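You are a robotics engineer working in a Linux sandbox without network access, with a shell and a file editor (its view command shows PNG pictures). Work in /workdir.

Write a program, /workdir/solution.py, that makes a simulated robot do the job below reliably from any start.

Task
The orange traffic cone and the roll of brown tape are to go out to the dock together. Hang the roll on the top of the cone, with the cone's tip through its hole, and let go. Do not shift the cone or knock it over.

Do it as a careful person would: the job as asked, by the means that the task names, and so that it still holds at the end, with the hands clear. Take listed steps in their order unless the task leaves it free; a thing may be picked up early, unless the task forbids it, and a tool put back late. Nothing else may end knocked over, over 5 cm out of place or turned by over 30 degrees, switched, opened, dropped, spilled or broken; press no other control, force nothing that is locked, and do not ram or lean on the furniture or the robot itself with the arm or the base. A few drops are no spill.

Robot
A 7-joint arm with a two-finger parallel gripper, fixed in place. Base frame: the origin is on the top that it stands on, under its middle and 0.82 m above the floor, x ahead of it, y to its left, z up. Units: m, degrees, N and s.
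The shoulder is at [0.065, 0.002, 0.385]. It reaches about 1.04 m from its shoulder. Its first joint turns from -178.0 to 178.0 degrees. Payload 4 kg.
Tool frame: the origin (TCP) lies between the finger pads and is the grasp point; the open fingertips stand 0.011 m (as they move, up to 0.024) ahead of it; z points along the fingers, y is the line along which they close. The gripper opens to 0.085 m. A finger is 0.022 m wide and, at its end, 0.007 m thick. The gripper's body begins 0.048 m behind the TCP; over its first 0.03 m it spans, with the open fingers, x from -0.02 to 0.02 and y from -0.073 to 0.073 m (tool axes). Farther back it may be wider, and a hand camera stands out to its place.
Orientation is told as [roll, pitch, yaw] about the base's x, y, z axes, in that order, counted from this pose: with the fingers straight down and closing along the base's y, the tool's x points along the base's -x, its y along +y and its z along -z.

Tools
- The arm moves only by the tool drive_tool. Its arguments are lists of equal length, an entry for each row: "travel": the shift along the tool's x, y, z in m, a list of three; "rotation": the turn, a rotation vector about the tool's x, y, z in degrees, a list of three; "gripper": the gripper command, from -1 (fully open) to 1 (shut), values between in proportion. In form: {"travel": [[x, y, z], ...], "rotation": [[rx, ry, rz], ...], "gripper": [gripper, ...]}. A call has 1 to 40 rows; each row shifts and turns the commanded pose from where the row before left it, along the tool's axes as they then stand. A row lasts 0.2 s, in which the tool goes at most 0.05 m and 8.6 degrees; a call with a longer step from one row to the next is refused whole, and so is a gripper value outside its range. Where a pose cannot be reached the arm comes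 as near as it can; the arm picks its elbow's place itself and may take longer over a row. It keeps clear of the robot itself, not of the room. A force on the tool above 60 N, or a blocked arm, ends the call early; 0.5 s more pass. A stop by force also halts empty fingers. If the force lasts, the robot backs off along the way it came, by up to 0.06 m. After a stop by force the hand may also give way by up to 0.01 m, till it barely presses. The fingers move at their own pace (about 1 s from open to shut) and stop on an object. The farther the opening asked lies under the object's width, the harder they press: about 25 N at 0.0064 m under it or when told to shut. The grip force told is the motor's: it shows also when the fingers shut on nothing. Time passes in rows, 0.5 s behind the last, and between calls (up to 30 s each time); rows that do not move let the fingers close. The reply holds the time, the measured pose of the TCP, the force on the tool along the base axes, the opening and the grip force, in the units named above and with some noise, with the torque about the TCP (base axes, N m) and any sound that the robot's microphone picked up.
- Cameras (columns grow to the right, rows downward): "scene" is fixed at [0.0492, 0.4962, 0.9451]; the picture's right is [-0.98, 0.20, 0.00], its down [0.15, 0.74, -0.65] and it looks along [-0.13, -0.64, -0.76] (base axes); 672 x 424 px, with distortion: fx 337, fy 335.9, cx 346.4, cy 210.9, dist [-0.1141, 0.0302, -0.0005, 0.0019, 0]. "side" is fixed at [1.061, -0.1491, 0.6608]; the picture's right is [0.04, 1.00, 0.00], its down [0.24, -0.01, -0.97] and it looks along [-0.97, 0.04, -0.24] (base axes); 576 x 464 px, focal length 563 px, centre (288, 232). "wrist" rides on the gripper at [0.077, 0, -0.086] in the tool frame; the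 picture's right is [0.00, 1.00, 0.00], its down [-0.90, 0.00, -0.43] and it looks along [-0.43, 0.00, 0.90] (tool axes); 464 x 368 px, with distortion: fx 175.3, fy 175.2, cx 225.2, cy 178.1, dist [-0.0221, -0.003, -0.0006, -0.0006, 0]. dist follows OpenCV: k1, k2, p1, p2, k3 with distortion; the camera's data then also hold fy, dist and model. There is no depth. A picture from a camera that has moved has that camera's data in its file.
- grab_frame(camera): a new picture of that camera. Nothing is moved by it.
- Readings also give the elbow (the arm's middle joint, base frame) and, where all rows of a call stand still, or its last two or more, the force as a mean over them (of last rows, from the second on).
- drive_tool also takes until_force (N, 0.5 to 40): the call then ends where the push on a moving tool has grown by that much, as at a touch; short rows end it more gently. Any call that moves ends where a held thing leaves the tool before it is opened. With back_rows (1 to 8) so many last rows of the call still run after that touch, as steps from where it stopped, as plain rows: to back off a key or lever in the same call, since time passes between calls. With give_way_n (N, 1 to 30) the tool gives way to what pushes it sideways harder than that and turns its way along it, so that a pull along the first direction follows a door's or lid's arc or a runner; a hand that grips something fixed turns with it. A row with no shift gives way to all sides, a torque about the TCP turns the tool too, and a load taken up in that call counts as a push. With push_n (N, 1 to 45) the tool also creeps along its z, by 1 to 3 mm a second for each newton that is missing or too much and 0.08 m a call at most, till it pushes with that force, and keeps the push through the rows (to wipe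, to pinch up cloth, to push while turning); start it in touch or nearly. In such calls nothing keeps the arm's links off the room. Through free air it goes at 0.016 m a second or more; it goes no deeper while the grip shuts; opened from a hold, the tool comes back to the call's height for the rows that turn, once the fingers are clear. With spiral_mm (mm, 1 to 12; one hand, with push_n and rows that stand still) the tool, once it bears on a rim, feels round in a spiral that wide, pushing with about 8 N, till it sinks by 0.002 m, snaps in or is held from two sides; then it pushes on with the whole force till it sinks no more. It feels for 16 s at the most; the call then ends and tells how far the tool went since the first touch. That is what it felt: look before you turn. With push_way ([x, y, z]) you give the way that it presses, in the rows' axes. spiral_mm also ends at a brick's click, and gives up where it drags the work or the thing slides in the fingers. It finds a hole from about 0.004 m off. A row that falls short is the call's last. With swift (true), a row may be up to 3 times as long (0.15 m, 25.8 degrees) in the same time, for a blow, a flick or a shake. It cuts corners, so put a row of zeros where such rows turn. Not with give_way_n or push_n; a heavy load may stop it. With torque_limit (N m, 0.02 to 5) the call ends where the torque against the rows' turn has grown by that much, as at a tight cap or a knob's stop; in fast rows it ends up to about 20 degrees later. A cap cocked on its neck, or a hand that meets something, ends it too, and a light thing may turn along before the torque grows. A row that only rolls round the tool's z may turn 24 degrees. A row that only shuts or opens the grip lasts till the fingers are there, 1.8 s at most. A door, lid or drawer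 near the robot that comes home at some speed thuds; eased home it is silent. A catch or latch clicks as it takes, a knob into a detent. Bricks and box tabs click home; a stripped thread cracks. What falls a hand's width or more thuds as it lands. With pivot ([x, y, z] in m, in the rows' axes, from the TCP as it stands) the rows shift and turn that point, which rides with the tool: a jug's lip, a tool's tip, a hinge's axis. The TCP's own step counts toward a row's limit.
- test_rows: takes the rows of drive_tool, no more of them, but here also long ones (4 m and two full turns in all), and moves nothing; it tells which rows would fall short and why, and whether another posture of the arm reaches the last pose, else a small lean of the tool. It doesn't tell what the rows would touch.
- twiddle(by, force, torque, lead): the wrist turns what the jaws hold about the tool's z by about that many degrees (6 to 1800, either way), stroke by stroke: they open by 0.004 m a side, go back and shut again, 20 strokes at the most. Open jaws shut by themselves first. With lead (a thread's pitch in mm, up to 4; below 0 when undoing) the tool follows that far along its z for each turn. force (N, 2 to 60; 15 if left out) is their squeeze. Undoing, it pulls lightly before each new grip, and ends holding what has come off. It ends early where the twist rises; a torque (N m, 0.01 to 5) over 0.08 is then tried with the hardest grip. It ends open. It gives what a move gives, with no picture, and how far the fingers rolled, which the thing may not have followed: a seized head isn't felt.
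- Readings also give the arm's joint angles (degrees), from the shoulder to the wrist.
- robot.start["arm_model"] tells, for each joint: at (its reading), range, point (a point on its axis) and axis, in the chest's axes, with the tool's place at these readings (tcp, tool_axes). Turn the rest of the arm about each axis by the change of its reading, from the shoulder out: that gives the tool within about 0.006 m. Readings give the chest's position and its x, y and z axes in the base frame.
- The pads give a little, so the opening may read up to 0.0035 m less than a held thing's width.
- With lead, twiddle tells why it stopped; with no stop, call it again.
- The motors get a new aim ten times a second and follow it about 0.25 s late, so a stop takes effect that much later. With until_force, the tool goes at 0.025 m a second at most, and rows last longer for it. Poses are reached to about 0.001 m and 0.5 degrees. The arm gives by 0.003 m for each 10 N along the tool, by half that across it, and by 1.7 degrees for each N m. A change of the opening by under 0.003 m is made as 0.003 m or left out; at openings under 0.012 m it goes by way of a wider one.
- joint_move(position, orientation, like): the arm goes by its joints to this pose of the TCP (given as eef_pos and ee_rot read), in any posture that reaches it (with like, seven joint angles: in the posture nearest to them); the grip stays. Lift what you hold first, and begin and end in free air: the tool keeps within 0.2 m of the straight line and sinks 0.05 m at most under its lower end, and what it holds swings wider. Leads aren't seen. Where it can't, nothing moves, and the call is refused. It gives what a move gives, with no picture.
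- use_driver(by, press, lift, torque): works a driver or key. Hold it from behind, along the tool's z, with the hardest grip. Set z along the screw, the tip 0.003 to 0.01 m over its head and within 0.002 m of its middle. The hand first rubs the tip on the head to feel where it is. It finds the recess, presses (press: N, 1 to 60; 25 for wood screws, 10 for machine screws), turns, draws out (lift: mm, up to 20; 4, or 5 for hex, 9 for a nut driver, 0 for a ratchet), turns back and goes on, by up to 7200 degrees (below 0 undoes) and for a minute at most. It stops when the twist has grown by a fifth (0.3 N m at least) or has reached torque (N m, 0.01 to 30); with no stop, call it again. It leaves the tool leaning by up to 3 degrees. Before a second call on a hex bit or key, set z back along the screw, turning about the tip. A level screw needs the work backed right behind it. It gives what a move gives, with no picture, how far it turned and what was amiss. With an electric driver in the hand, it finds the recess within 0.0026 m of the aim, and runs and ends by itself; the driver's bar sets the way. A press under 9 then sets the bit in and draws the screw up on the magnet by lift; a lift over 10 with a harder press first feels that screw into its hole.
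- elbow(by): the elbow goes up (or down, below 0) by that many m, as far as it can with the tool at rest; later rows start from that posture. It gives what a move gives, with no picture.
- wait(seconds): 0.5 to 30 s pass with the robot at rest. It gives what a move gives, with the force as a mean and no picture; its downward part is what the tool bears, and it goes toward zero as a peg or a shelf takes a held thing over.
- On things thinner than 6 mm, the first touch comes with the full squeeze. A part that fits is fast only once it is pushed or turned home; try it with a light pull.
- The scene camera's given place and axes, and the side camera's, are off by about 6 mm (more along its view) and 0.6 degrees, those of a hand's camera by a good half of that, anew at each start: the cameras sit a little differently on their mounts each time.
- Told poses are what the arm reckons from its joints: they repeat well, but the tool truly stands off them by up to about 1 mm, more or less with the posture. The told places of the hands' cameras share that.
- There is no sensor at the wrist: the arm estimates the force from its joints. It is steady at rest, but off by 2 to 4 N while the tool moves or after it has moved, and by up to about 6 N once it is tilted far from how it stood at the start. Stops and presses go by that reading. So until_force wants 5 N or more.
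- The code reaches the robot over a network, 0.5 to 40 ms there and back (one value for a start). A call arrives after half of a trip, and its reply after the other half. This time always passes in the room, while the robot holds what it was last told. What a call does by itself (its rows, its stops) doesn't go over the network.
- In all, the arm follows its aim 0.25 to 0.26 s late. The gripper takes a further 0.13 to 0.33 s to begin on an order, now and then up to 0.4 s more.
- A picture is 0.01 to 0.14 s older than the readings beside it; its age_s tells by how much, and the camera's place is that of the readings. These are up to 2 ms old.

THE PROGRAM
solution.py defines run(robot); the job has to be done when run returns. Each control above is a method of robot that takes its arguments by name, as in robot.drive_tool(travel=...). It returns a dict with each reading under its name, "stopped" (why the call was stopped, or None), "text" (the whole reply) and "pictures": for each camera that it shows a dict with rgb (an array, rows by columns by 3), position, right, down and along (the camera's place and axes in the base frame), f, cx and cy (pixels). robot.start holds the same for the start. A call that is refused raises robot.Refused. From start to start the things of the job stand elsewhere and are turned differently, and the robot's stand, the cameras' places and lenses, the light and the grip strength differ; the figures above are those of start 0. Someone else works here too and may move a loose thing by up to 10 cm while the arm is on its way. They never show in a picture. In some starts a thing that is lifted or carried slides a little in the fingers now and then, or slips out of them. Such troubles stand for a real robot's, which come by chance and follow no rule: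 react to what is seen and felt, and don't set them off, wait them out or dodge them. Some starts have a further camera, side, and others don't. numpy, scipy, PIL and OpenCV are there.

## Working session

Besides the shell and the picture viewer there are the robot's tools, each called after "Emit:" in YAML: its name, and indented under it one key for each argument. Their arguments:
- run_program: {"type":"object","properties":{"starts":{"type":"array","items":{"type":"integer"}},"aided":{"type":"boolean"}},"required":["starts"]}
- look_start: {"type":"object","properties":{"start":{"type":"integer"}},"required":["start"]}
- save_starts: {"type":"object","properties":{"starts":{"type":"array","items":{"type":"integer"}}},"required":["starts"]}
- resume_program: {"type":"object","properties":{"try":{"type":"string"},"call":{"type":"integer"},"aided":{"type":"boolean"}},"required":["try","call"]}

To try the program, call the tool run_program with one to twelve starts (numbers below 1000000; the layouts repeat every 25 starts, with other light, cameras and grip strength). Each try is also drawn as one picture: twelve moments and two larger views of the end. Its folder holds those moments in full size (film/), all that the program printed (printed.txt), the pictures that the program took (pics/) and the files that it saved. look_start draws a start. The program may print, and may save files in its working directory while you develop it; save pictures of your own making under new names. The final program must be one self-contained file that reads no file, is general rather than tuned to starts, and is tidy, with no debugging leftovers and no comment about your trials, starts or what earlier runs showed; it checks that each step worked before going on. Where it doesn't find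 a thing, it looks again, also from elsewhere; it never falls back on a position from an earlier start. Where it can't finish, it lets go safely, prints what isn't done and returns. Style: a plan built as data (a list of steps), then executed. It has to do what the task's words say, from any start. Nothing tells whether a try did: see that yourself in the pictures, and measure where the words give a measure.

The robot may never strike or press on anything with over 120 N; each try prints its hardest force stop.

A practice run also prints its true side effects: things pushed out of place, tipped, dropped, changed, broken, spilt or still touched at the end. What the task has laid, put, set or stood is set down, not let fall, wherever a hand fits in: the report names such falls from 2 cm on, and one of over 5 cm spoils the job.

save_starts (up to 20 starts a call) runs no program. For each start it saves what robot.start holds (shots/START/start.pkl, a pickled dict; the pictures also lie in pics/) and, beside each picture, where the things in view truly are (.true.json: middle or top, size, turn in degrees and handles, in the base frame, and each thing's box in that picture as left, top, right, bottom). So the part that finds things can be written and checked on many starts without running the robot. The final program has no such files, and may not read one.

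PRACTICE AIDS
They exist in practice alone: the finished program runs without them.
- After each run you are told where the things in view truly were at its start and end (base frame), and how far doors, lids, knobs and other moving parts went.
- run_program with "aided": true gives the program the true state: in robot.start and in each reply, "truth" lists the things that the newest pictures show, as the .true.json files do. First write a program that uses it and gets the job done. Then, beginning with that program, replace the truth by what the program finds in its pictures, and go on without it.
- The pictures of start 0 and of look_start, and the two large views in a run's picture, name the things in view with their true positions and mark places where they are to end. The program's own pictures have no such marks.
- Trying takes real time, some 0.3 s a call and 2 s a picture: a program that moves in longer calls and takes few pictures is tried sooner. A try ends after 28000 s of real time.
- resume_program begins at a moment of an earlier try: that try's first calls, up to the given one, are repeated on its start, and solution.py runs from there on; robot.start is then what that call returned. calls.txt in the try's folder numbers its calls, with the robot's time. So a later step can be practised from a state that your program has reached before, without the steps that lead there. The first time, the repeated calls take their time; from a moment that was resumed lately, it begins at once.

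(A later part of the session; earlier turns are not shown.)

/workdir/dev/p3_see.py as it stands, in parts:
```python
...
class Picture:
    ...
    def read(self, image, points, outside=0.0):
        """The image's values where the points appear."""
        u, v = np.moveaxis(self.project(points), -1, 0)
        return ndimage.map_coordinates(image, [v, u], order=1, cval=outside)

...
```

```bash
cd /workdir/dev; cat p4_job.py
```

```text
# ---------------------------------------------------------------- the job

class Job:
    """The steps of the job and what they have found out."""

    def __init__(self, robot):
        self.robot = robot
        self.arm = Arm(robot.start)
        self.room = Room(self.arm)
        self.planner = Planner(self.arm, self.room)
        self.hand = Hand(robot, self.arm, self.planner)
        self.camera_shift = np.zeros(3)
        self.viewpoints = []
        self.roll, self.roll_axis = None, UP
        self.last_seen = []
        self.grasp, self.failed_grasps, self.unfit_holds = None, [], []
        self.lifted_pose = None
        self.toward_hand = None

        tcp, tool = self.hand.pose
        wrist = Picture(robot.start["pictures"]["wrist"])
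        self.camera_place, self.camera_axes = tool.T @ (wrist.position - tcp), wrist.axes @ tool

    # -- looking

    def picture(self, camera="wrist"):
        data = self.robot.grab_frame(camera=camera)["pictures"][camera]
        if camera != "wrist":
            return Picture(data)
        tcp, tool = self.hand.pose
        picture = Picture(data, tool @ self.camera_shift)
        picture.hide_fingers(tcp, tool, self.hand.opening)
        return picture

    def all_pictures(self):
        return [self.picture(camera) for camera in self.robot.start["pictures"]]

    def look_at(self, target, heights, pans=()):
        """Brings the hand camera over a point and returns a picture, and one more for each pan."""
        aim = unit(self.camera_axes[2] - 0.15 * self.camera_axes[1])
        frame = np.column_stack([self.camera_axes[0], np.cross(aim, self.camera_axes[0]), aim])
        toward_base = unit((self.arm.points[0] - target) * [1, 1, 0])
        offsets = [np.zeros(3)] + [r * heading(angle) for r in (0.12, 0.25, 0.4) for angle in range(0, 360, 45)]
        ways, costs = [], []
        for height, offset in ((height, offset) for height in heights for offset in offsets):
            eye = np.r_[target[:2], height] + offset
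            sight = np.linspace(eye, target, 30)[:-3]
            gap = self.room.gap_to_stand(sight).min()
            if self.room.cone is not None:
                gap = min(gap, self.room.gap_to_cone(sight).min())
            along = unit(target - eye)
            for angle in range(0, 360, 45):
                right = unit(np.cross(along, heading(angle)))
                down = np.cross(along, right)
                tool = np.column_stack([right, down, along]) @ frame.T
                tcp = eye - tool @ self.camera_place
                ways.append(([tcp] + [tcp + np.array(pan) @ self.camera_axes[:2] @ tool.T for pan in pans], tool))
                repeats = sum(max(np.sum(tool * seen) - 1, 0) for place, seen in self.viewpoints
                              if np.linalg.norm(place - tcp) < 0.25)
                costs.append(5 * np.linalg.norm(offset) + 40 * max(0.06 - gap, 0) + 2 * abs(height - heights[0])
                             + 0.5 * max(down @ toward_base, 0) + 0.5 * repeats)
        choice = self.planner.choose(ways, self.hand.joints, costs, tries=4)
        if choice is None:
            return []
        self.travel(choice[1])
        self.viewpoints.append(self.hand.pose)
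        pictures = [self.picture()]
        for place in ways[choice[0]][0][1:]:
            self.hand.glide(place, step=0.03)
            pictures.append(self.picture())
        return pictures

    def places_around(self):
        """Points all round the stand, the nearest to the hand first."""
        places = [0.55 * heading(angle) for angle in range(-135, 136, 45)]
        return sorted(places, key=lambda place: np.linalg.norm(place - self.hand.pose[0]))

    def survey(self, target):
        """Maps the goods round a point; returns the roll's rough centre and axis if it lies in view."""
        pictures = self.look_at(target * [1, 1, 0], heights=(0.6, 0.52, 0.68), pans=PANS)
        if not pictures:
            return None
        relief = Relief(pictures)
        self.room.take_in(relief)
        for axes, least in (([UP], 1.4), (tilted_axes(25), 1.0)):
            matches = [(score, centre, axis) for axis in axes for score, centre
                       in best_places(roll_scores, pictures, relief.centres(half_height(axis)), axis)[:1]]
            score, centre, axis = max(matches, key=lambda match: match[0], default=(0, None, None))
            self.note('survey', score, centre, axis)  # DEV
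            if score > least:
                return centre, axis
        return None

    def see_lying_roll(self, reach):
        """Updates the roll's pose from a new picture; returns how far off the old one was."""
        picture = self.picture()
        seen = locate_roll(picture, self.roll, self.roll_axis, reach)
        self.note('roll', seen)  # DEV
        if seen is None:
            self.failed_grasps.append(self.grasp)
            raise Setback("the roll is not where it was", resume="find the roll")
        centre, axis = seen
        if abs(centre[2] - ROLL_HEIGHT / 2) < 0.014 and angle_between(axis, UP) < 6:
            centre, axis = fit_roll(picture, centre, UP, tilt_doubt=0.5)[0], UP
            rise = (centre[2] - ROLL_HEIGHT / 2) * UP
            self.camera_shift -= self.hand.pose[1].T @ rise
            centre = centre - rise
        moved = np.linalg.norm(centre - self.roll) + ROLL_OUTER * np.linalg.norm(axis - self.roll_axis)
        self.roll, self.roll_axis = centre, axis
        return moved

    def see_held_roll(self, picture):
        """Measures how the roll sits in the fingers."""
        tcp, tool = self.hand.pose
        centre, axis = self.room.load
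        seen = locate_roll(picture, tcp + tool @ centre, tool @ axis, reach=0.018)
        self.note('roll', seen)  # DEV
        if seen is None:
            self.hand.set_opening(0.0)
            self.check_grip()
            raise Setback("the roll cannot be made out in the fingers", resume="find the roll")
        self.room.load = tool.T @ (seen[0] - tcp), tool.T @ seen[1]
        return seen

    def see_tip(self, picture, roll=None):
        """The cone's place by the outline of its top, and the number of outline points that agree."""
        feet = self.room.cone + lattice(around(0.15, 0.004), around(0.15, 0.004), [0.0]).reshape(-1, 3)
        guesses = [self.room.cone, *(self.room.cone + 0.014 * spokes(UP, 6))]
        guesses.append(feet[np.argmax(cone_scores(picture, feet))])
        fits = [fit_cone(picture, guess, (0.012, 0.006, 0.003, 0.002), roll) for guess in guesses]
        self.note('cone', guesses[0], guesses[-1], *max(fits, key=lambda fit: fit[1]), fit_cone.last)  # DEV
        return max(fits, key=lambda fit: fit[1])

    # -- moving

    def check_grip(self, resume="find the roll"):
        if self.room.load is not None and self.hand.opening < ROLL_WALL / 2:
            self.room.load = None
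            self.last_seen = [self.hand.pose[0]]
            raise Setback("the roll slipped out of the fingers", resume=resume)

    def travel(self, goal):
        """Goes to a posture; where a move is refused, tries a wider way in shorter legs."""
        for attempt in range(3):
            self.room.stand_margin = 0.015 * attempt
            try:
                return self.follow(self.hand.legs(goal, fineness=1 + attempt))
            except self.robot.Refused as refusal:
                print(f"a move was refused: {refusal}")
            finally:
                self.room.stand_margin = 0.0
        raise Setback("the arm does not take the way")

    def follow(self, postures):
        for posture in postures:
            before = self.hand.joints
            self.hand.swing(posture)
            self.check_grip()
            if self.hand.reading["stopped"] or self.hand.leant:
                self.room.distrust()
                self.hand.swing(before)
                raise Setback("the arm met something on its way",
                              resume="find the roll" if self.room.load is None else None)

    def grasp_pose(self, outward, side, slant):
        outward = unit(outward - (outward @ self.roll_axis) * self.roll_axis)
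        return wall_grasp(self.roll, self.roll_axis, outward, side, slant)

    def grasp_cost(self, end, outward, side, slant):
        """Prefers the best slant, free room for the outer finger, and grasps unlike those that failed."""
        crowding = max(0.05 - self.room.gap_to_goods(self.roll + [0.095 * outward + 0.04 * end])[0], 0)
        likeness = sum(max(outward @ other, 0) + max(side * other_side * (outward @ other), 0)
                       for other, other_side, _ in self.failed_grasps)
        return (slant / 22) ** 2 + 40 * crowding + 1.5 * likeness + 5 * self.unfit_holds.count((side, slant))

    def way_up(self):
        """Shifts that lift the roll, first drawing it out from under the stand's plate if need be."""
        away = (self.roll - np.clip(self.roll, PLATE_LOW, PLATE_HIGH)) * [1, 1, 0]
        missing = ROLL_OUTER + 0.012 - np.linalg.norm(away)
        pull = missing * unit(away) if missing > 0 and away.any() and self.roll[2] < PLATE_LOW[2] else np.zeros(3)
        return [0.007 * UP, 0.007 * UP + pull, HOVER * UP + pull]

    def hanging_pose(self, height, toward_hand, back=0.0):
        """Tool pose that holds the roll on the cone's axis at a height, or that far back from it."""
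        centre, axis = self.room.load
        outward = unit(np.cross(np.cross(axis, -centre), axis))
        lean = turn(np.cross(UP, toward_hand), LEAN)
        tool = (lean @ np.column_stack([toward_hand, UP, np.cross(toward_hand, UP)])
                @ np.array([outward, axis, np.cross(outward, axis)]))
        place = self.room.cone + height * UP + OFF_CENTRE * toward_hand - back * unit(tool[:, 0] * [1, 1, 0])
        return place - tool @ centre, tool

    def release_height(self, toward_hand):
        """The roll's height when the inner finger is as far down beside the tip as it fits."""
        tcp, tool = self.hanging_pose(SEAT_HEIGHT, toward_hand)
        fingertip = tcp[2] + FINGER_REACH * tool[2, 2] - FINGER_HALF_WIDTH * abs(tool[2, 0])
        return SEAT_HEIGHT + max(CONE_HEIGHT - FINGER_DIP - fingertip, 0.003)

    def set_roll_down(self):
        """Puts a held roll back where it was lifted."""
        if self.room.load is None:
            return
        joints, tcp, tool = self.lifted_pose
        self.travel(joints)
        self.hand.glide(tcp, tool)
        self.hand.glide(tcp - HOVER * UP, step=0.005, until_force=7)
        self.hand.set_opening(APPROACH_OPENING)
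        self.room.load = None
        self.hand.glide(self.hand.pose[0] + HOVER * self.roll_axis)

    # -- steps

    def find_cone(self):
        self.room.cone = None
        feet, pictures = bench_places(0.0), self.all_pictures()
        guesses = [place for _, place in best_places(cone_scores, pictures, feet)[:1]]
        for target in [None] + guesses + self.places_around():
            if target is not None:
                pictures += self.look_at(target + 0.2 * UP, heights=(0.72, 0.8))
            for score, place in best_places(cone_scores, pictures, feet)[:1]:
                self.note('coarse cone', score, place)  # DEV
                if score > 0.7:
                    self.room.cone = place
                    return
        raise Setback("the cone is nowhere to be seen")

    def measure_cone(self):
        place, agreeing = self.see_tip(self.picture())
        if agreeing < 50:
            for picture in self.look_at(self.room.cone + CONE_HEIGHT * UP, heights=(0.72, 0.8)):
                place, agreeing = self.see_tip(picture)
        if agreeing < 40:
            raise Setback("the cone's tip cannot be made out", resume="find the cone")
        self.room.cone = place

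    def find_roll(self):
        self.set_roll_down()
        if self.hand.command > -1:
            self.hand.set_opening(FULL_OPENING)
        matches = best_places(roll_scores, self.all_pictures(), bench_places(ROLL_HEIGHT / 2))
        self.note('coarse roll', *matches[0])  # DEV
        likely = [place for score, place in matches if score > 0.8]
        possible = [place for score, place in matches[:2] if 0.4 < score <= 0.8]
        for target in likely + self.last_seen + possible + self.places_around():
            seen = self.survey(target)
            if seen is not None:
                self.roll, self.roll_axis = seen
                self.last_seen = [self.roll]
                return
        raise Setback("the roll is nowhere to be seen")

    def reach_over_roll(self):
        grasps = [(end, outward, side, slant) for end in (self.roll_axis, -self.roll_axis) if end[2] > -0.2
                  for outward in spokes(end, 24) if outward[2] > -0.4 for side in (1, -1) for slant in SLANTS]
        ways = []
        for end, *grasp in grasps:
            tcp, tool = wall_grasp(self.roll, end, *grasp)
            ways.append((tcp + np.array([HOVER * end, HOVER / 2 * end, *self.way_up()]), tool))
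        choice = self.planner.choose(ways, self.hand.joints, [self.grasp_cost(*grasp) for grasp in grasps],
                                     at_bench=True, at_cone=self.roll[2] > SEAT_HEIGHT - 0.02)
        if choice is None:
            raise Setback("no clear way to the roll is known", resume="find the roll")
        self.roll_axis, *self.grasp = grasps[choice[0]]
        self.note('grasp', *self.grasp, self.planner.last, np.degrees(choice[1]))  # DEV
        self.hand.set_opening(APPROACH_OPENING)
        self.travel(choice[1])
        if self.see_lying_roll(reach=0.15) > 0.025:
            raise Setback("the roll lies otherwise than planned for")

    def straddle_wall(self):
        hover = self.hand.pose
        try:
            for height, reach in ((0.035, 0.12), (0.0, 0.015)):
                tcp, tool = self.grasp_pose(*self.grasp)
                stopped = self.hand.glide(tcp + height * self.roll_axis, tool, step=0.005, until_force=8)
                if self.hand.leant:
                    self.room.distrust()
                    raise Setback("the arm met something on its way down", resume="find the roll")
                if stopped:
                    self.failed_grasps.append(self.grasp)
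                    raise Setback("the hand met something on its way down", resume="reach over the roll")
                if self.see_lying_roll(reach) > 0.012:
                    raise Setback("the roll has moved", resume="reach over the roll")
        except Setback:
            self.hand.glide(*hover)
            raise
        self.hand.glide(*self.grasp_pose(*self.grasp))

    def grip_wall(self):
        self.hand.set_opening(0.0)
        tcp, tool = self.hand.pose
        if not ROLL_WALL - 0.004 < self.hand.opening < ROLL_WALL + 0.010:
            self.failed_grasps.append(self.grasp)
            self.hand.set_opening(APPROACH_OPENING)
            self.hand.glide(tcp + HOVER * self.roll_axis)
            raise Setback("the fingers did not shut on the wall", resume="find the roll")
        self.room.load = tool.T @ (self.roll - tcp), tool.T @ self.roll_axis
        self.room.lane = self.roll, self.room.cone
        self.failed_grasps = []

    def lift_roll(self):
        start = self.hand.pose[0]
        for shift in self.way_up():
            if np.linalg.norm(start + shift - self.hand.pose[0]) > 0.003:
                self.hand.glide(start + shift, step=0.012)
        self.check_grip()
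        self.lifted_pose = self.hand.joints, *self.hand.pose
        _, axis = self.see_held_roll(self.picture())
        if angle_between(axis, self.roll_axis) > MAX_DROOP:
            raise Setback("the roll has slid in the fingers", resume="find the roll")

    def carry_to_cone(self):
        headings = [heading(angle) for angle in range(0, 360, 10)]
        ways = []
        for toward in headings:
            stations = [(VIEW_HEIGHT, 0), (VIEW_HEIGHT, VIEW_BACK / 2), (VIEW_HEIGHT, VIEW_BACK),
                        (ABOVE_HEIGHT, 0), (self.release_height(toward), 0)]
            poses = [self.hanging_pose(height, toward, back) for height, back in stations]
            ways.append(([tcp for tcp, _ in poses], poses[0][1]))
        choice = self.planner.choose(ways, self.hand.joints, tries=40, at_cone=True)
        if choice is None:
            self.unfit_holds.append(tuple(self.grasp[1:]))
            raise Setback("the cone's tip is out of reach with this grasp", resume="find the roll")
        self.toward_hand = headings[choice[0]]
        self.note('place', self.toward_hand, self.planner.last, np.degrees(choice[1]))  # DEV
        self.travel(choice[1])

    def sight_cone(self):
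        """Looks for the tip through the hole and, if it is not there, past the roll."""
        for back in (0, VIEW_BACK):
            if back:
                self.hand.glide(*self.hanging_pose(VIEW_HEIGHT, self.toward_hand, back))
            picture = self.picture()
            place, agreeing = self.see_tip(picture, self.see_held_roll(picture))
            if agreeing >= 35:
                break
        else:
            self.find_cone()
            raise Setback("the cone's tip was not where expected", resume="carry the roll to the cone")
        moved, self.room.cone = np.linalg.norm(place - self.room.cone), place
        if moved > 0.04:
            raise Setback("the cone stands elsewhere than planned for", resume="carry the roll to the cone")

    def thread_tip(self):
        """Lowers the roll in stages, lining the hole up with the tip after each."""
        self.hand.glide(*self.hanging_pose(VIEW_HEIGHT - 0.01, self.toward_hand))
        self.check_grip(resume="draw the hand back")
        try:
            for height in (ABOVE_HEIGHT, ENTERED_HEIGHT):
                self.lower_to(height)
                picture = self.picture()
                roll = self.see_held_roll(picture)
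                place, agreeing = fit_cone(picture, self.room.cone, (0.005, 0.003, 0.002), roll)
                self.note('cone', place, agreeing, fit_cone.last)  # DEV
                if agreeing < 15:
                    raise Setback("the tip does not show in the hole", resume="carry the roll to the cone")
                self.room.cone = place
                self.hand.glide(*self.hanging_pose(height, self.toward_hand))
                self.check_grip()
            self.lower_to(self.release_height(self.toward_hand))
        except Setback as setback:
            if self.room.load is None:
                raise Setback(setback, resume="draw the hand back")
            self.hand.glide(self.hand.pose[0] + (VIEW_HEIGHT - ENTERED_HEIGHT) * UP, step=0.008)
            self.unfit_holds.append(tuple(self.grasp[1:]))
            if len(self.unfit_holds) % 3 == 0:
                raise Setback(f"{setback}; trying another hold", resume="find the roll")
            raise

    def lower_to(self, height):
        tcp, tool = self.hanging_pose(height, self.toward_hand)
        self.hand.glide(tcp, tool, step=0.004, until_force=7)
        self.check_grip()
        self.note('lowered', height, self.hand.pose[0] - tcp, self.hand.reading['ft_force'], self.hand.reading['stopped'], peek=height < 0.465)  # DEV
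        if self.hand.pose[0][2] - tcp[2] > 0.005:
            raise Setback("the roll caught on the tip", resume="carry the roll to the cone")

    def let_go(self):
        self.hand.set_opening(self.hand.opening + 0.004)
        self.room.load = None
        self.note('open', self.hand.reading['ft_force'], self.hand.opening, peek=True)  # DEV

    def draw_back(self):
        leaning = turn(np.cross(UP, self.toward_hand), LEAN) @ UP
        self.hand.glide(self.hand.pose[0] + 0.025 * leaning + 0.001 * self.toward_hand, step=0.005)
        self.hand.glide(self.hand.pose[0] + 0.07 * UP)

    def check_result(self):
        seat = self.room.cone + SEAT_HEIGHT * UP
        seen = locate_roll(self.picture(), seat + 0.005 * UP, UP, reach=0.03)
        self.note('roll', seen)  # DEV
        if seen is None:
            raise Setback("the roll is not on the cone", resume="find the roll")
        if np.linalg.norm(seen[0] - seat) > 0.014:
            self.roll, self.roll_axis = seen
            raise Setback("the roll is stuck on the tip", resume="reach over the roll")

    def clear_hand(self):
        tcp, tool = self.hand.pose
        self.hand.glide(tcp - 0.06 * tool[:, 2])


Step = namedtuple("Step", "name action tries")

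PLAN = [
    Step("find the cone", Job.find_cone, 2),
    Step("measure the cone's place", Job.measure_cone, 5),
    Step("find the roll", Job.find_roll, 3),
    Step("reach over the roll", Job.reach_over_roll, 15),
    Step("straddle its wall", Job.straddle_wall, 8),
    Step("grip the wall", Job.grip_wall, 4),
    Step("lift the roll", Job.lift_roll, 12),
    Step("carry the roll to the cone", Job.carry_to_cone, 8),
    Step("sight the cone's tip", Job.sight_cone, 6),
    Step("thread the tip through the hole", Job.thread_tip, 8),
    Step("let go", Job.let_go, 1),
    Step("draw the hand back", Job.draw_back, 1),
    Step("check the result", Job.check_result, 6),
    Step("clear the hand", Job.clear_hand, 1),
]


def run(robot):
    job = Job(robot)
    names = [step.name for step in PLAN]
    index, failures = 0, Counter()
    while index < len(PLAN):
        step = PLAN[index]
        try:
            step.action(job)
            index += 1
        except (Setback, robot.Refused) as setback:
            print(f"{step.name}: {setback}")
            failures[step.name] += 1
            if failures[step.name] >= step.tries:
                return give_up(job, step)
            index = names.index(getattr(setback, "resume", None) or step.name)
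    print("Done: the roll hangs on the cone.")


def give_up(job, step):
    try:
        job.set_roll_down()
    except (Setback, job.robot.Refused) as setback:
        print(f"set the roll down: {setback}")
    print(f"Not done: could not {step.name}, so the roll may not hang on the cone.")
```

```bash
cd /workdir/dev; cat > build_final.sh <<'EOF'
cd /workdir/dev; cat p1_head.py p2_arm.py p3_see.py p4_job.py | grep -v '# DEV$' > ../solution.py; python3 -c "import ast;ast.parse(open('../solution.py').read())"
EOF
sh build_final.sh; cd ..; wc -l solution.py; grep -n "DEV\|note(\|truth\|open(\|\.last\b" solution.py; awk 'length>120{print FILENAME": "FNR": "length}' solution.py; python3 -m pyflakes solution.py 2>&1 | head; python3 - <<'EOF'
import ast,re
src=open('/workdir/solution.py').read()
t=ast.parse(src)
names=set()
for n in ast.walk(t):
    if isinstance(n,(ast.FunctionDef,ast.ClassDef)): names.add(n.name)
    if isinstance(n,ast.Name) and isinstance(n.ctx,ast.Store): names.add(n.id)
    if isinstance(n,ast.Attribute) and isinstance(n.ctx,ast.Store): names.add(n.attr)
    if isinstance(n,ast.alias): names.add(n.asname or n.name)
print([n for n in names if len(re.findall(r'\b'+n+r'\b',src))<2])
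EOF
tail -c 300 solution.py
```

```text
1209 solution.py
python3.13: No module named pyflakes
[]
name)
    print("Done: the roll hangs on the cone.")


def give_up(job, step):
    try:
        job.set_roll_down()
    except (Setback, job.robot.Refused) as setback:
        print(f"set the roll down: {setback}")
    print(f"Not done: could not {step.name}, so the roll may not hang on the cone.")
```

Emit:
run_program:
  starts: [100,101,102,103,104,105,106,107,108,109,110,111]

```text
start 100: the program ran to its end; ended at 1402 s after 536 calls; force stops 0; side effects: none; picture: runs/025_start100/film.png
truly, at the start (base frame, m): tape roll middle [0.036, 0.255, 0.024], turned 81.0 degrees; traffic cone middle [0.131, -0.396, 0.23], turned 1.0 degrees
truly, at the end (base frame, m): tape roll middle [0.024, 0.2, 0.024], turned 81.0 degrees; traffic cone middle [0.131, -0.396, 0.23], turned 1.0 degrees
reach over the roll: no clear way to the roll is known
straddle its wall: the roll is not where it was
reach over the roll: no clear way to the roll is known
reach over the roll: no clear way to the roll is known
find the roll: the roll is nowhere to be seen
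a move was refused: it found no way there; nothing moved
reach over the roll: no clear way to the roll is known
reach over the roll: no clear way to the roll is known
reach over the roll: no clear way to the roll is known
a move was refused: it found no way there; nothing moved
a move was refused: it found no way there; nothing moved
a move was refused: it found no way there; nothing moved
find the roll: the arm does not take the way
a move was refused: it found no way there; nothing moved
find the roll: no clear way for the arm
Not done: could not find the roll, so the roll may not hang on the cone.

start 101: the program ran to its end; ended at 134 s after 98 calls; force stops 0; side effects: none; picture: runs/025_start101/film.png
truly, at the start (base frame, m): tape roll middle [0.705, 0.32, 0.024], turned 87.0 degrees; traffic cone middle [0.353, -0.006, 0.23], turned -176.0 degrees
truly, at the end (base frame, m): tape roll middle [0.352, -0.007, 0.429], turned 146.0 degrees; traffic cone middle [0.353, -0.006, 0.23], turned -176.0 degrees
lift the roll: the roll slipped out of the fingers
carry the roll to the cone: the roll slipped out of the fingers
Done: the roll hangs on the cone.

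start 102: the program ran to its end; ended at 91 s after 53 calls; force stops 0; side effects: none; picture: runs/025_start102/film.png
truly, at the start (base frame, m): tape roll middle [0.677, 0.129, 0.024], turned 175.0 degrees; traffic cone middle [0.329, 0.021, 0.23], turned 147.0 degrees
truly, at the end (base frame, m): tape roll middle [0.328, 0.022, 0.428], turned -138.0 degrees; traffic cone middle [0.329, 0.021, 0.23], turned 147.0 degrees
straddle its wall: the roll has moved
Done: the roll hangs on the cone.

start 103: the program ran to its end; ended at 1067 s after 447 calls; force stops 0; side effects: table tape tipped; picture: runs/025_start103/film.png
truly, at the start (base frame, m): tape roll middle [0.677, 0.156, 0.024], turned 3.0 degrees; traffic cone middle [0.374, -0.002, 0.23], turned -179.0 degrees
truly, at the end (base frame, m): tape roll middle [0.675, 0.227, 0.056], turned 100.0 degrees; traffic cone middle [0.374, -0.002, 0.23], turned -179.0 degrees; tea box middle [0.5, 0.42, 0.035], turned 160.0 degrees; soap box middle [0.3, 0.35, 0.03], turned 170.0 degrees; bagged bundle middle [0.75, 0.62, 0.1], turned 110.0 degrees
straddle its wall: the roll has moved
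carry the roll to the cone: the roll slipped out of the fingers
lift the roll: the roll slipped out of the fingers
carry the roll to the cone: the roll slipped out of the fingers
reach over the roll: no clear way to the roll is known
straddle its wall: the roll is not where it was
straddle its wall: the roll is not where it was
straddle its wall: the roll is not where it was
reach over the roll: the roll is not where it was
reach over the roll: no clear way to the roll is known
reach over the roll: no clear way to the roll is known
reach over the roll: the roll is not where it was
reach over the roll: the roll is not where it was
straddle its wall: the roll is not where it was
reach over the roll: the roll lies otherwise than planned for
reach over the roll: the roll is not where it was
reach over the roll: the roll is not where it was
straddle its wall: the roll is not where it was
reach over the roll: the roll is not where it was
reach over the roll: the roll is not where it was
straddle its wall: the roll is not where it was
reach over the roll: the roll is not where it was
reach over the roll: no clear way to the roll is known
reach over the roll: the roll is not where it was
straddle its wall: the roll is not where it was
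Not done: could not straddle its wall, so the roll may not hang on the cone.

start 104: the program ran to its end; ended at 207 s after 136 calls; force stops 0; side effects: none; picture: runs/025_start104/film.png
truly, at the start (base frame, m): tape roll middle [-0.004, -0.366, 0.024], turned 64.0 degrees; traffic cone middle [0.317, 0.167, 0.23], turned 40.0 degrees
truly, at the end (base frame, m): tape roll middle [0.319, 0.167, 0.429], turned -135.0 degrees; traffic cone middle [0.317, 0.167, 0.23], turned 40.0 degrees
carry the roll to the cone: the roll slipped out of the fingers
carry the roll to the cone: the roll slipped out of the fingers
carry the roll to the cone: the roll slipped out of the fingers
Done: the roll hangs on the cone.

start 105: the program ran to its end; ended at 59 s after 46 calls; force stops 0; side effects: none; picture: runs/025_start105/film.png
truly, at the start (base frame, m): tape roll middle [0.73, 0.12, 0.024], turned 22.0 degrees; traffic cone middle [0.306, 0.017, 0.23], turned -64.0 degrees
truly, at the end (base frame, m): tape roll middle [0.304, 0.019, 0.43], turned 99.0 degrees; traffic cone middle [0.306, 0.017, 0.23], turned -64.0 degrees
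Done: the roll hangs on the cone.

start 106: the program ran to its end; ended at 62 s after 51 calls; force stops 0; side effects: none; picture: runs/025_start106/film.png
truly, at the start (base frame, m): tape roll middle [0.557, -0.461, 0.024], turned -64.0 degrees; traffic cone middle [0.407, -0.161, 0.23], turned 135.0 degrees
truly, at the end (base frame, m): tape roll middle [0.407, -0.158, 0.43], turned -51.0 degrees; traffic cone middle [0.407, -0.161, 0.23], turned 135.0 degrees
Done: the roll hangs on the cone.

start 107: the program ran to its end; ended at 94 s after 73 calls; force stops 0; side effects: none; picture: runs/025_start107/film.png
truly, at the start (base frame, m): tape roll middle [0.729, 0.052, 0.024], turned -37.0 degrees; traffic cone middle [0.436, 0.107, 0.23], turned -84.0 degrees
truly, at the end (base frame, m): tape roll middle [0.436, 0.105, 0.43], turned -23.0 degrees; traffic cone middle [0.436, 0.107, 0.23], turned -84.0 degrees
carry the roll to the cone: the roll slipped out of the fingers
Done: the roll hangs on the cone.

start 108: the program ran to its end; ended at 62 s after 47 calls; force stops 0; side effects: none; picture: runs/025_start108/film.png
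truly, at the start (base frame, m): tape roll middle [0.751, 0.138, 0.024], turned 127.0 degrees; traffic cone middle [0.408, 0.057, 0.23], turned -136.0 degrees
truly, at the end (base frame, m): tape roll middle [0.408, 0.054, 0.429], turned 175.0 degrees; traffic cone middle [0.408, 0.057, 0.23], turned -136.0 degrees
Done: the roll hangs on the cone.

start 109: the program ran to its end; ended at 145 s after 105 calls; force stops 0; side effects: none; picture: runs/025_start109/film.png
truly, at the start (base frame, m): tape roll middle [0.688, 0.095, 0.024], turned -156.0 degrees; traffic cone middle [0.332, 0.04, 0.23], turned 118.0 degrees
truly, at the end (base frame, m): tape roll middle [0.33, 0.041, 0.43], turned 120.0 degrees; traffic cone middle [0.332, 0.04, 0.23], turned 118.0 degrees
lift the roll: the roll slipped out of the fingers
lift the roll: the roll has slid in the fingers
Done: the roll hangs on the cone.

start 110: the program ran to its end; ended at 59 s after 48 calls; force stops 0; side effects: none; picture: runs/025_start110/film.png
truly, at the start (base frame, m): tape roll middle [0.704, 0.195, 0.024], turned 44.0 degrees; traffic cone middle [0.319, 0.12, 0.23], turned -108.0 degrees
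truly, at the end (base frame, m): tape roll middle [0.319, 0.118, 0.429], turned 36.0 degrees; traffic cone middle [0.319, 0.12, 0.23], turned -108.0 degrees
Done: the roll hangs on the cone.

start 111: the program ran to its end; ended at 67 s after 53 calls; force stops 0; side effects: none; picture: runs/025_start111/film.png
truly, at the start (base frame, m): tape roll middle [0.309, 0.643, 0.024], turned -119.0 degrees; traffic cone middle [0.223, 0.215, 0.23], turned -103.0 degrees
truly, at the end (base frame, m): tape roll middle [0.221, 0.215, 0.431], turned -68.0 degrees; traffic cone middle [0.223, 0.215, 0.23], turned -103.0 degrees
straddle its wall: the roll has moved
Done: the roll hangs on the cone.
```

```bash
cd /workdir/runs/025_start100; ls; ls pics | wc -l; ls pics | head -60; head -80 calls.txt | cut -c1-220
```

```text
calls.txt
film
film.png
pics
printed.txt
solution.py
332
000_scene.json
000_scene.png
000_side.json
000_side.png
000_wrist.json
000_wrist.png
001_scene.json
001_scene.png
002_wrist.json
002_wrist.png
003_side.json
003_side.png
004_wrist.json
004_wrist.png
009_wrist.json
009_wrist.png
010_scene.json
010_scene.png
011_wrist.json
011_wrist.png
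012_side.json
012_side.png
020_wrist.json
020_wrist.png
022_wrist.json
022_wrist.png
024_wrist.json
024_wrist.png
025_scene.json
025_scene.png
026_wrist.json
026_wrist.png
027_side.json
027_side.png
031_wrist.json
031_wrist.png
033_wrist.json
033_wrist.png
035_wrist.json
035_wrist.png
043_wrist.json
043_wrist.png
046_wrist.json
046_wrist.png
050_scene.json
050_scene.png
051_wrist.json
051_wrist.png
052_side.json
052_side.png
056_wrist.json
056_wrist.png
058_wrist.json
058_wrist.png
060_wrist.json
060_wrist.png
065_wrist.json
065_wrist.png
068_wrist.json
068_wrist.png
1 0.1 s grab_frame
2 0.2 s grab_frame
3 0.2 s grab_frame
4 0.5 s grab_frame
5 3.1 s joint_move
6 5.3 s joint_move
7 7.6 s joint_move
8 7.7 s grab_frame
9 7.9 s grab_frame
10 7.9 s grab_frame
11 8.0 s grab_frame
12 12.5 s joint_move
13 14.7 s joint_move
14 16.9 s joint_move
15 19.0 s joint_move
16 21.1 s joint_move
17 21.1 s grab_frame
18 22.2 s drive_tool
19 22.3 s grab_frame
20 23.6 s drive_tool
21 23.7 s grab_frame
22 25.8 s grab_frame
23 25.9 s grab_frame
24 25.9 s grab_frame
25 30.4 s joint_move
26 33.6 s joint_move
27 33.6 s grab_frame
28 34.8 s drive_tool
29 34.8 s grab_frame
30 36.3 s drive_tool
31 36.4 s grab_frame
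32 39.9 s drive_tool
33 43.9 s joint_move
34 47.2 s joint_move
35 50.6 s joint_move
36 52.0 s joint_move
37 52.1 s grab_frame
38 64.6 s drive_tool
39 64.6 s grab_frame
40 71.8 s drive_tool
41 73.7 s drive_tool
42 73.8 s grab_frame
43 73.8 s grab_frame
44 73.9 s grab_frame
45 77.6 s joint_move
46 79.9 s joint_move
47 80.0 s grab_frame
48 81.3 s drive_tool
49 81.3 s grab_frame
50 82.8 s drive_tool
51 82.8 s grab_frame
52 100.2 s joint_move
53 102.4 s joint_move
54 104.7 s joint_move
55 104.7 s grab_frame
56 105.9 s drive_tool
57 105.9 s grab_frame
58 107.3 s drive_tool
59 107.3 s grab_frame
60 126.8 s joint_move
61 128.6 s joint_move
62 131.7 s joint_move
63 135.0 s joint_move
64 138.1 s joint_move
65 138.1 s grab_frame
66 139.4 s drive_tool
67 139.5 s grab_frame
68 140.8 s drive_tool
69 140.9 s grab_frame
70 159.4 s joint_move
71 161.2 s joint_move
72 163.0 s joint_move
73 165.3 s joint_move
74 167.1 s joint_move
75 168.6 s joint_move
76 171.0 s joint_move
77 172.7 s joint_move
78 175.1 s joint_move
79 175.1 s grab_frame
80 176.3 s drive_tool
```

View /workdir/runs/025_start100/film.png

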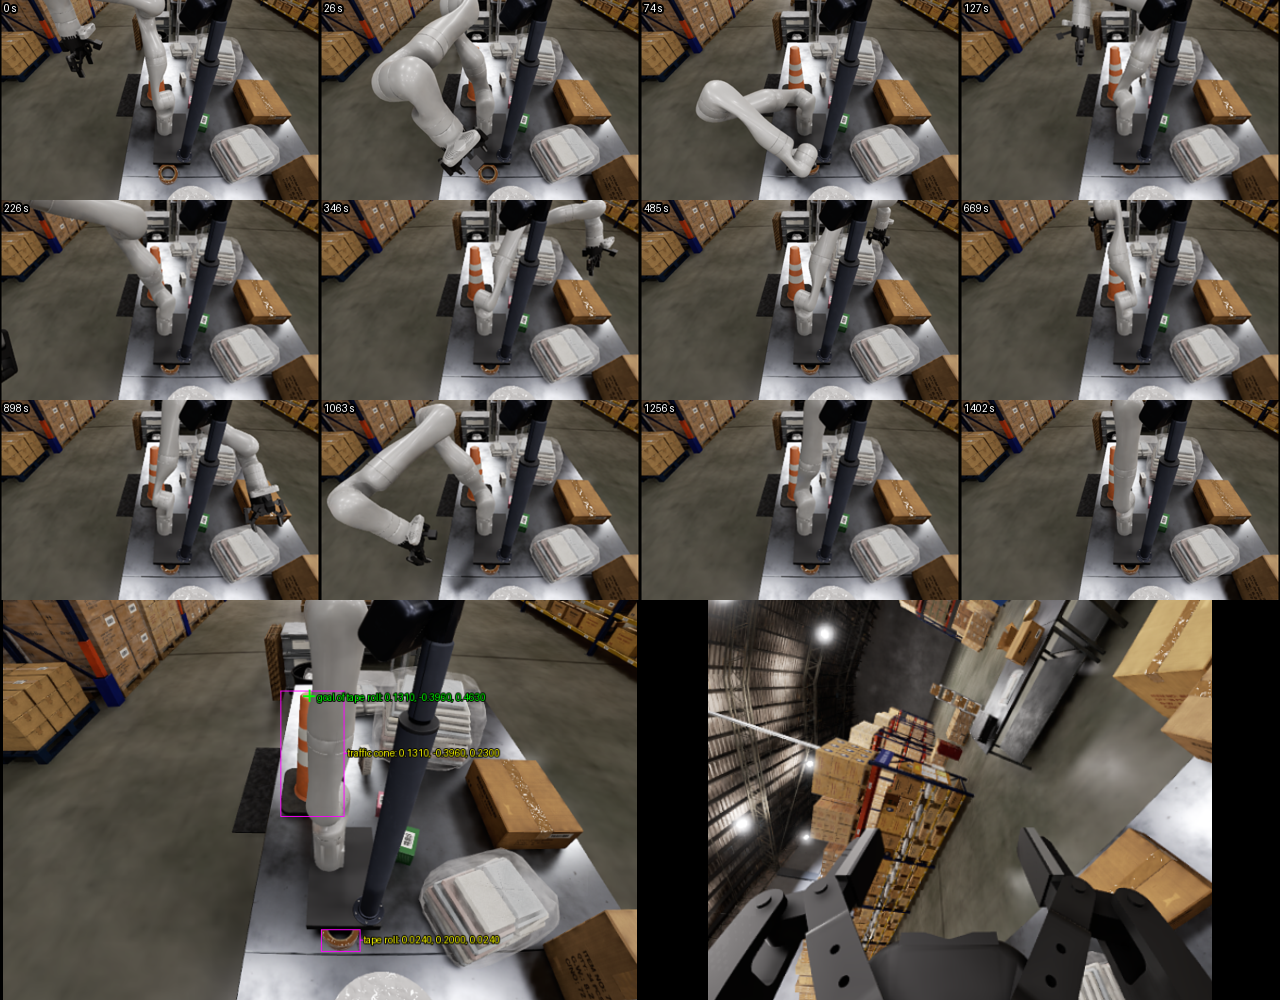

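View /workdir/runs/025_start103/film.png

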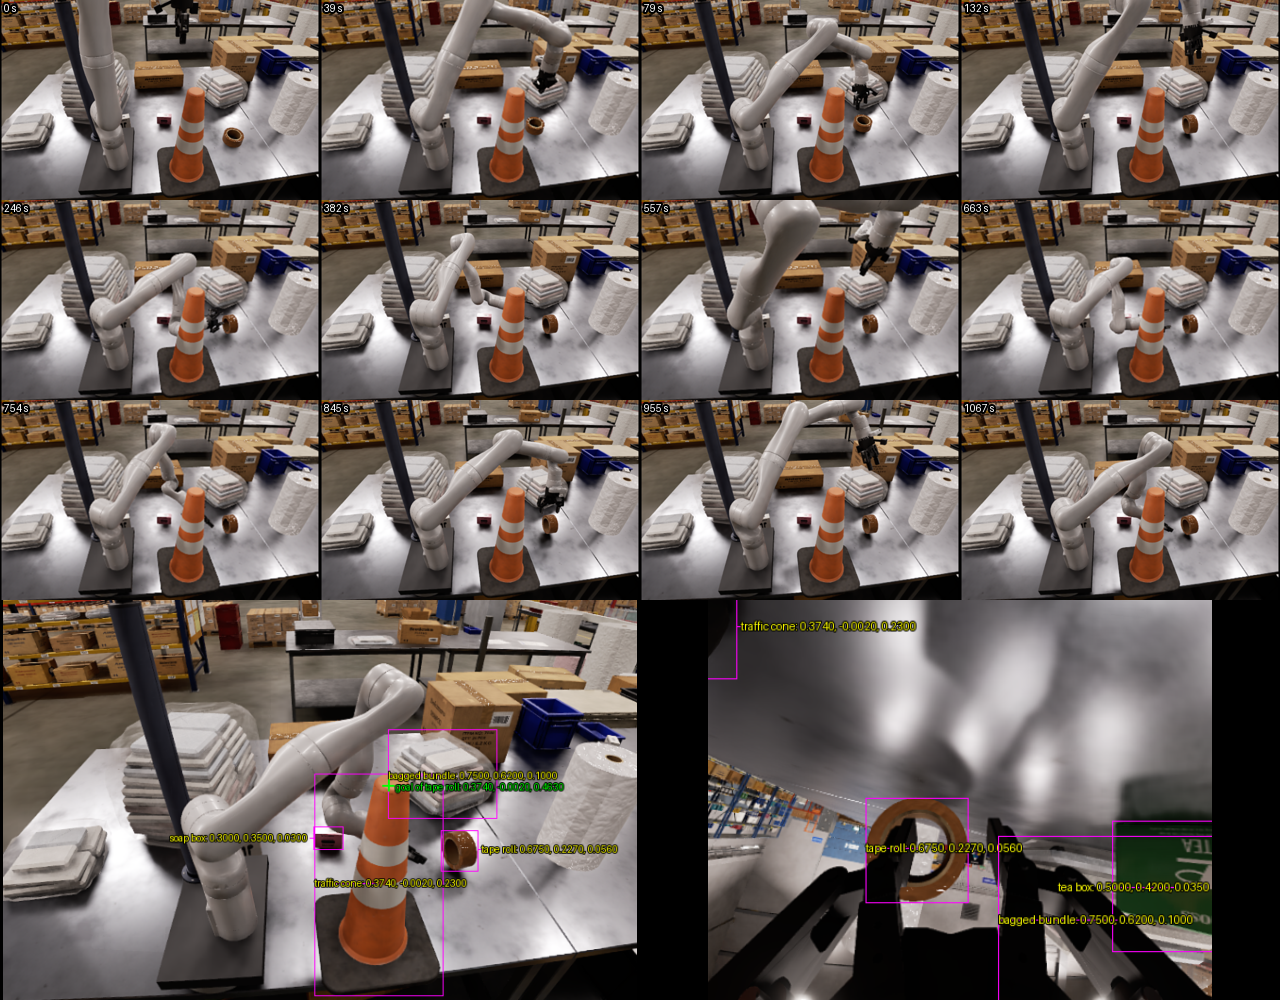

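```bash
cd /workdir/dev; cat sheet.py; cat ld.py; cat rl.py; cat t13.py; cat hook.py; cat hook_drop.py; cat build_drop.sh; cat ../runs/025_start103/pics/004_wrist.json
```

```text
import sys,cv2,numpy as np
out,cols,scale=sys.argv[1],int(sys.argv[2]),float(sys.argv[3])
ims=[]
for f in sys.argv[4:]:
    im=cv2.imread(f);h=int(368*scale);w=int(464*scale);s=min(h/im.shape[0],w/im.shape[1])
    im=cv2.resize(im,None,fx=s,fy=s,interpolation=cv2.INTER_CUBIC if s>1 else cv2.INTER_AREA);T=np.zeros((h,w,3),np.uint8);T[:im.shape[0],:im.shape[1]]=im[:h,:w]
    cv2.putText(T,'/'.join(f.split('/')[-3::2])[:-4],(4,14),0,.45,(0,255,255));ims.append(T)
while len(ims)%cols: ims.append(ims[0]*0)
cv2.imwrite(out,np.vstack([np.hstack(ims[i:i+cols]) for i in range(0,len(ims),cols)]))
import sys; sys.path.insert(0,'/workdir/dev')
from util import *
exec(''.join(open('/workdir/dev/'+f).read() for f in ('p1_head.py','p2_arm.py','p3_see.py','p4_job.py')))
np.set_printoptions(precision=3,suppress=True,linewidth=200)
import glob,json
def runpics(r):
    L=[l for l in json.load(open(f'/workdir/runs/{r}/piclog.json')) if l['cam']=='wrist']
    f=sorted(glob.glob(f'/workdir/runs/{r}/pics/*wrist.png'))[1:]
    return list(zip(f,L))
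def mk(f,l,arm=None):
    P=Picture(pic(f)); tcp,tool=tool_pose(l['reading']); P.hide_fingers(tcp,tool,l['reading']['grip_width']); P.q=np.radians(l['reading']['joint angles']); P.file=f; P.log=l
    return P
def triplets(r):
    a=runpics(r);out=[]
    for i in range(len(a)-2):
        p=[np.array(x[1]['reading']['eef_pos']) for x in a[i:i+3]]
        if abs(np.linalg.norm(p[1]-p[0])-.07)<.004 and abs(np.linalg.norm(p[2]-p[0])-.07)<.004 and a[i][1]['step'].startswith('find'): out.append(a[i:i+3])
    return out
__name__='x'
exec(open('/workdir/dev/t11.py').read())
mode=sys.argv[1];rng=np.random.default_rng(3)
if mode=='held':
    D=[d for d in build() if d[3]['reading']['grip_width']<0.03 and (d[0][:3]!='015' or d[0]=='015_start31') and (d[0][:3]!='022' or d[5]>5 or d[1]%5==0)];E=[]
    for r,k,f,l,c,tilt in D:
        P=mk(f,l);tcp,tool=tool_pose(l['reading']);out=unit((tcp-c)*[1,1,0]);tilt=min(tilt,180-tilt)
        if r[:3]=='022':
            g=np.r_[(tcp-0.046*out)[:2],0.124];ax=UP
        else:
            ax=turn(np.cross(UP,out),(6 if c[2]>0.3 else 0)+rng.uniform(0,20))@UP;g=c+rng.normal(0,0.002,3)+rng.uniform(0,0.02)*UP
        s=locate_roll(P,g,ax,0.018)
        E.append((r,k,None if s is None else tool.T@(s[0]-c)*1e3,locate_roll.last,None if s is None else angle_between(s[1],UP),tilt))
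    for r,k,e,last,t,tilt in E:
        med=np.median([x[2] for x in E if x[0]==r and x[2] is not None],axis=0)
        if e is None or np.linalg.norm(e-med)>2.5 or last[0]<0.68 or tilt>9: print(r,k,None if e is None else (e-med).round(1),'%.2f/%d'%last,t if t is None else round(t),tilt)
    print(len(E))
else:
    S=[]
    for r in ('022_start44','023_start46','021_start48'):
        for k,(f,l) in list(enumerate(runpics(r)))[-75::3]:
            P=mk(f,l)
            grid=lattice(around(1.1,0.01),around(1.1,0.01),[0.024])[:,:,0]
            for sc,c in best_places(roll_scores,[P],grid)[:1]:
                locate_roll(P,c,UP,0.05);S.append((locate_roll.last[0],r,k))
    for r in ('019_start44','019_start43','019_start45','019_start46','019_start47','019_start49','019_start51','015_start20','015_start23'):
        f,l=runpics(r)[0];P=mk(f,l);c=[t['centre'] for t in l['truth'] if t['name']=='traffic cone'][0]
        locate_roll(P,np.r_[c[:2],0.434],UP,0.03);S.append((locate_roll.last[0],r,'bare tip'))
    print(len(S));[print('%.2f'%s[0],*s[1:]) for s in sorted(S,key=lambda s:-s[0])[:12]]


# ---- development hooks
import json as _json
np.set_printoptions(precision=4, suppress=True, linewidth=200)
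class _Spy:
    def __init__(s, robot):
        s._r = robot; s.start = robot.start; s.Refused = robot.Refused; s.T = {}; s.log = []; s.last = robot.start; s.n = 0
        s.take(robot.start)
    def take(s, r):
        for t in r.get('truth') or []: s.T[t['name']] = t
    def __getattr__(s, name):
        f = getattr(s._r, name)
        def call(**k):
            try: r = f(**k); s.n += 1
            except s.Refused:
                print('   REFUSED', name, s.last['eef_pos'], s.last['joint angles'], '->', {a: np.round(b, 3).tolist() for a, b in k.items()}); raise
            if name == 'joint_move':
                d = np.abs(np.array(k['like']) - r['joint angles']).max(); dt = r['time_s'] - s.last['time_s']
                if d > 6 and abs(r['joint angles'][1]) > 12: print('   OFF', s.n, np.round(k['like']), r['joint angles'], 'from', s.last['joint angles'])
            if name == 'grab_frame':
                s.take(r); s.log.append(dict(taken=r.get('taken'), cam=k['camera'], truth=r.get('truth'), reading={a: s.last[a] for a in ('eef_pos', 'ee_rot', 'grip_width', 'joint angles')}, step=_Spy.step))
                _json.dump(s.log, open('piclog.json', 'w'), default=str)
            else:
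                s.last = r
                known = ('time_s', 'eef_pos', 'ee_rot', 'ft_force', 'mean force', 'moment', 'grip_width', 'gripper_force', 'joint angles', 'elbow', 'joints allow', 'chest ', 'stops so far')
                extra = [l for l in r['text'].split('\n') if l.strip() and not l.startswith(known)]
                job = _Spy.job
                if job and 'traffic cone' in s.T and _Spy.step not in ('thread the tip through the hole', 'let go', 'draw the hand back', 'check the result'):
                    keep = job.room.cone, job.room.cone_margin; job.room.cone, job.room.cone_margin = np.array(s.T['traffic cone']['centre']), 0
                    cen, rad, _, _ = job.arm.balls(np.radians(r['joint angles'])); g = (job.room.gap_to_cone(cen) - rad)[0, :-6].min(); job.room.cone, job.room.cone_margin = keep
                    if g < 0.03: extra.append('TRUE CONE GAP %.3f' % g)
                if extra: print('   !', s.n, name, r.get('time_s'), r.get('eef_pos'), r.get('grip_width'), ' / '.join(extra)[:200])
            return r
        return call
def _note(self, tag, *a, peek=False):
    s = self.robot
    if peek and s.T: s.grab_frame(camera='wrist')
    out = [np.round(x, 4) if not isinstance(x, (str, type(None))) else x for x in a] if tag != 'roll' else []
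    tr = ''
    if tag == 'roll':
        out = ['share %.2f/%d' % locate_roll.last, 'w', self.hand.opening] + (['NONE'] if a[0] is None else [a[0][0], 'tilt %.0f' % angle_between(a[0][1], UP)])
    if 'tape roll' in s.T and 'traffic cone' in s.T:
        r, c = np.array(s.T['tape roll']['centre']), np.array(s.T['traffic cone']['centre'])
        if tag == 'roll': tr = 'ERR %s true tilt %s' % ((1e3 * (a[0][0] - r)).round(1) if a[0] else r, s.T['tape roll']['tilt'])
        elif tag == 'cone': tr = 'ERR %s' % (1e3 * (a[-3][:2] - c[:2])).round(1)
        elif tag == 'survey': tr = 'true %s %s' % (r, s.T['tape roll']['tilt'])
        elif peek: tr = 'roll-cone %s z %s tilt %s cone %s %s' % ((1e3 * (r - c)[:2]).round(), r[2], s.T['tape roll']['tilt'], c[:2], s.T['traffic cone']['tilt'])
    if _VERBOSE or tag in ('grasp', 'place', 'survey') or (tag == 'roll' and locate_roll.last[0] < 0.7): print('  ', s.n, tag, *out, tr)
    print('  ', s.n, '%.0fs' % s.last['time_s'], tag, *out, tr, file=_LOG, flush=True)
_VERBOSE = False
_LOG = open('notes.txt', 'w')
Job.note = _note
def _wrap(name, f):
    def g(job):
        _Spy.step = name; _Spy.job = job; return f(job)
    return g
for _i, _s in enumerate(PLAN): PLAN[_i] = _s._replace(action=_wrap(_s[0], _s[1]))
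_Spy.step = ''; _Spy.job = None
_run = run
def run(robot): _run(_Spy(robot))
fit_cone.last = 0, 0

# ---- deliberate drops (practice only)
def _drop(job):
    if getattr(job, '_dropped', False): return
    job._dropped = True
    seed = int(abs(sum(job.robot.start['pictures']['scene']['position'])) * 1e6) + _SALT
    rng = np.random.default_rng(seed); mode = _MODES[rng.integers(len(_MODES))]
    centre, axis = job.room.load; tcp, tool = job.hand.pose
    cone, roll = job.room.cone, job.roll
    to_roll = unit((roll - cone) * [1, 1, 0])
    ways = []
    if mode == 'foot': place = cone + turn(UP, rng.uniform(-25, 25)) @ to_roll * rng.uniform(0.16, 0.19) + 0.13 * UP
    if mode == 'edge': place = roll * [1, 1, 0] + 0.075 * UP
    if mode == 'tip': place = cone + to_roll * rng.uniform(0.012, 0.04) + 0.52 * UP
    if mode == 'high': place = cone + (roll - cone) * rng.uniform(0.4, 0.9) * [1, 1, 0] + rng.uniform(0.4, 0.55) * UP
    for a in range(0, 360, 15):
        for sgn in (1, -1):
            t = turn(UP, a) @ tool
            if mode == 'edge': t = t @ turn([0, 1, 0], sgn * 88)
            if mode == 'high': t = t @ turn([0, 1, 0], sgn * rng.uniform(0, 30))
            ways.append(([place - t @ centre], t))
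    ch = job.planner.choose(ways, job.hand.joints, at_cone=mode == 'tip', at_bench=mode in ('foot', 'edge'))
    print('   DROP', mode, place, 'no way' if ch is None else '')
    if ch is None: return
    job.travel(ch[1])
    job.hand.set_opening(0.06); job.robot.wait(seconds=1.0)
    if mode in ('edge', 'foot', 'tip'):
        tcp, tool = job.hand.pose
        job.hand.glide(tcp + 0.05 * (tool @ axis)); job.hand.glide(job.hand.pose[0] + 0.05 * UP)
    job.hand.set_opening(0.0); job.check_grip()
_i = [s.name for s in PLAN].index('carry the roll to the cone'); _f = PLAN[_i].action
PLAN[_i] = PLAN[_i]._replace(action=lambda job: (_drop(job), _f(job)))
cd /workdir/dev; sh build.sh; echo "_MODES = '$1'.split(','); _SALT = ${2:-0}" >> ../solution.py; cat hook_drop.py >> ../solution.py
{"position": [0.2636, 0.1587, 0.6806], "right": [-0.0016, 1.0, -0.0002], "down": [0.9026, 0.0015, 0.4305], "along": [0.4305, 0.0006, -0.9026], "f": 175.3, "cx": 225.2, "cy": 178.1, "fy": 175.2, "dist": [-0.0221, -0.003, -0.0006, -0.0006, 0], "model": "radial", "age_s": 0.018}
```

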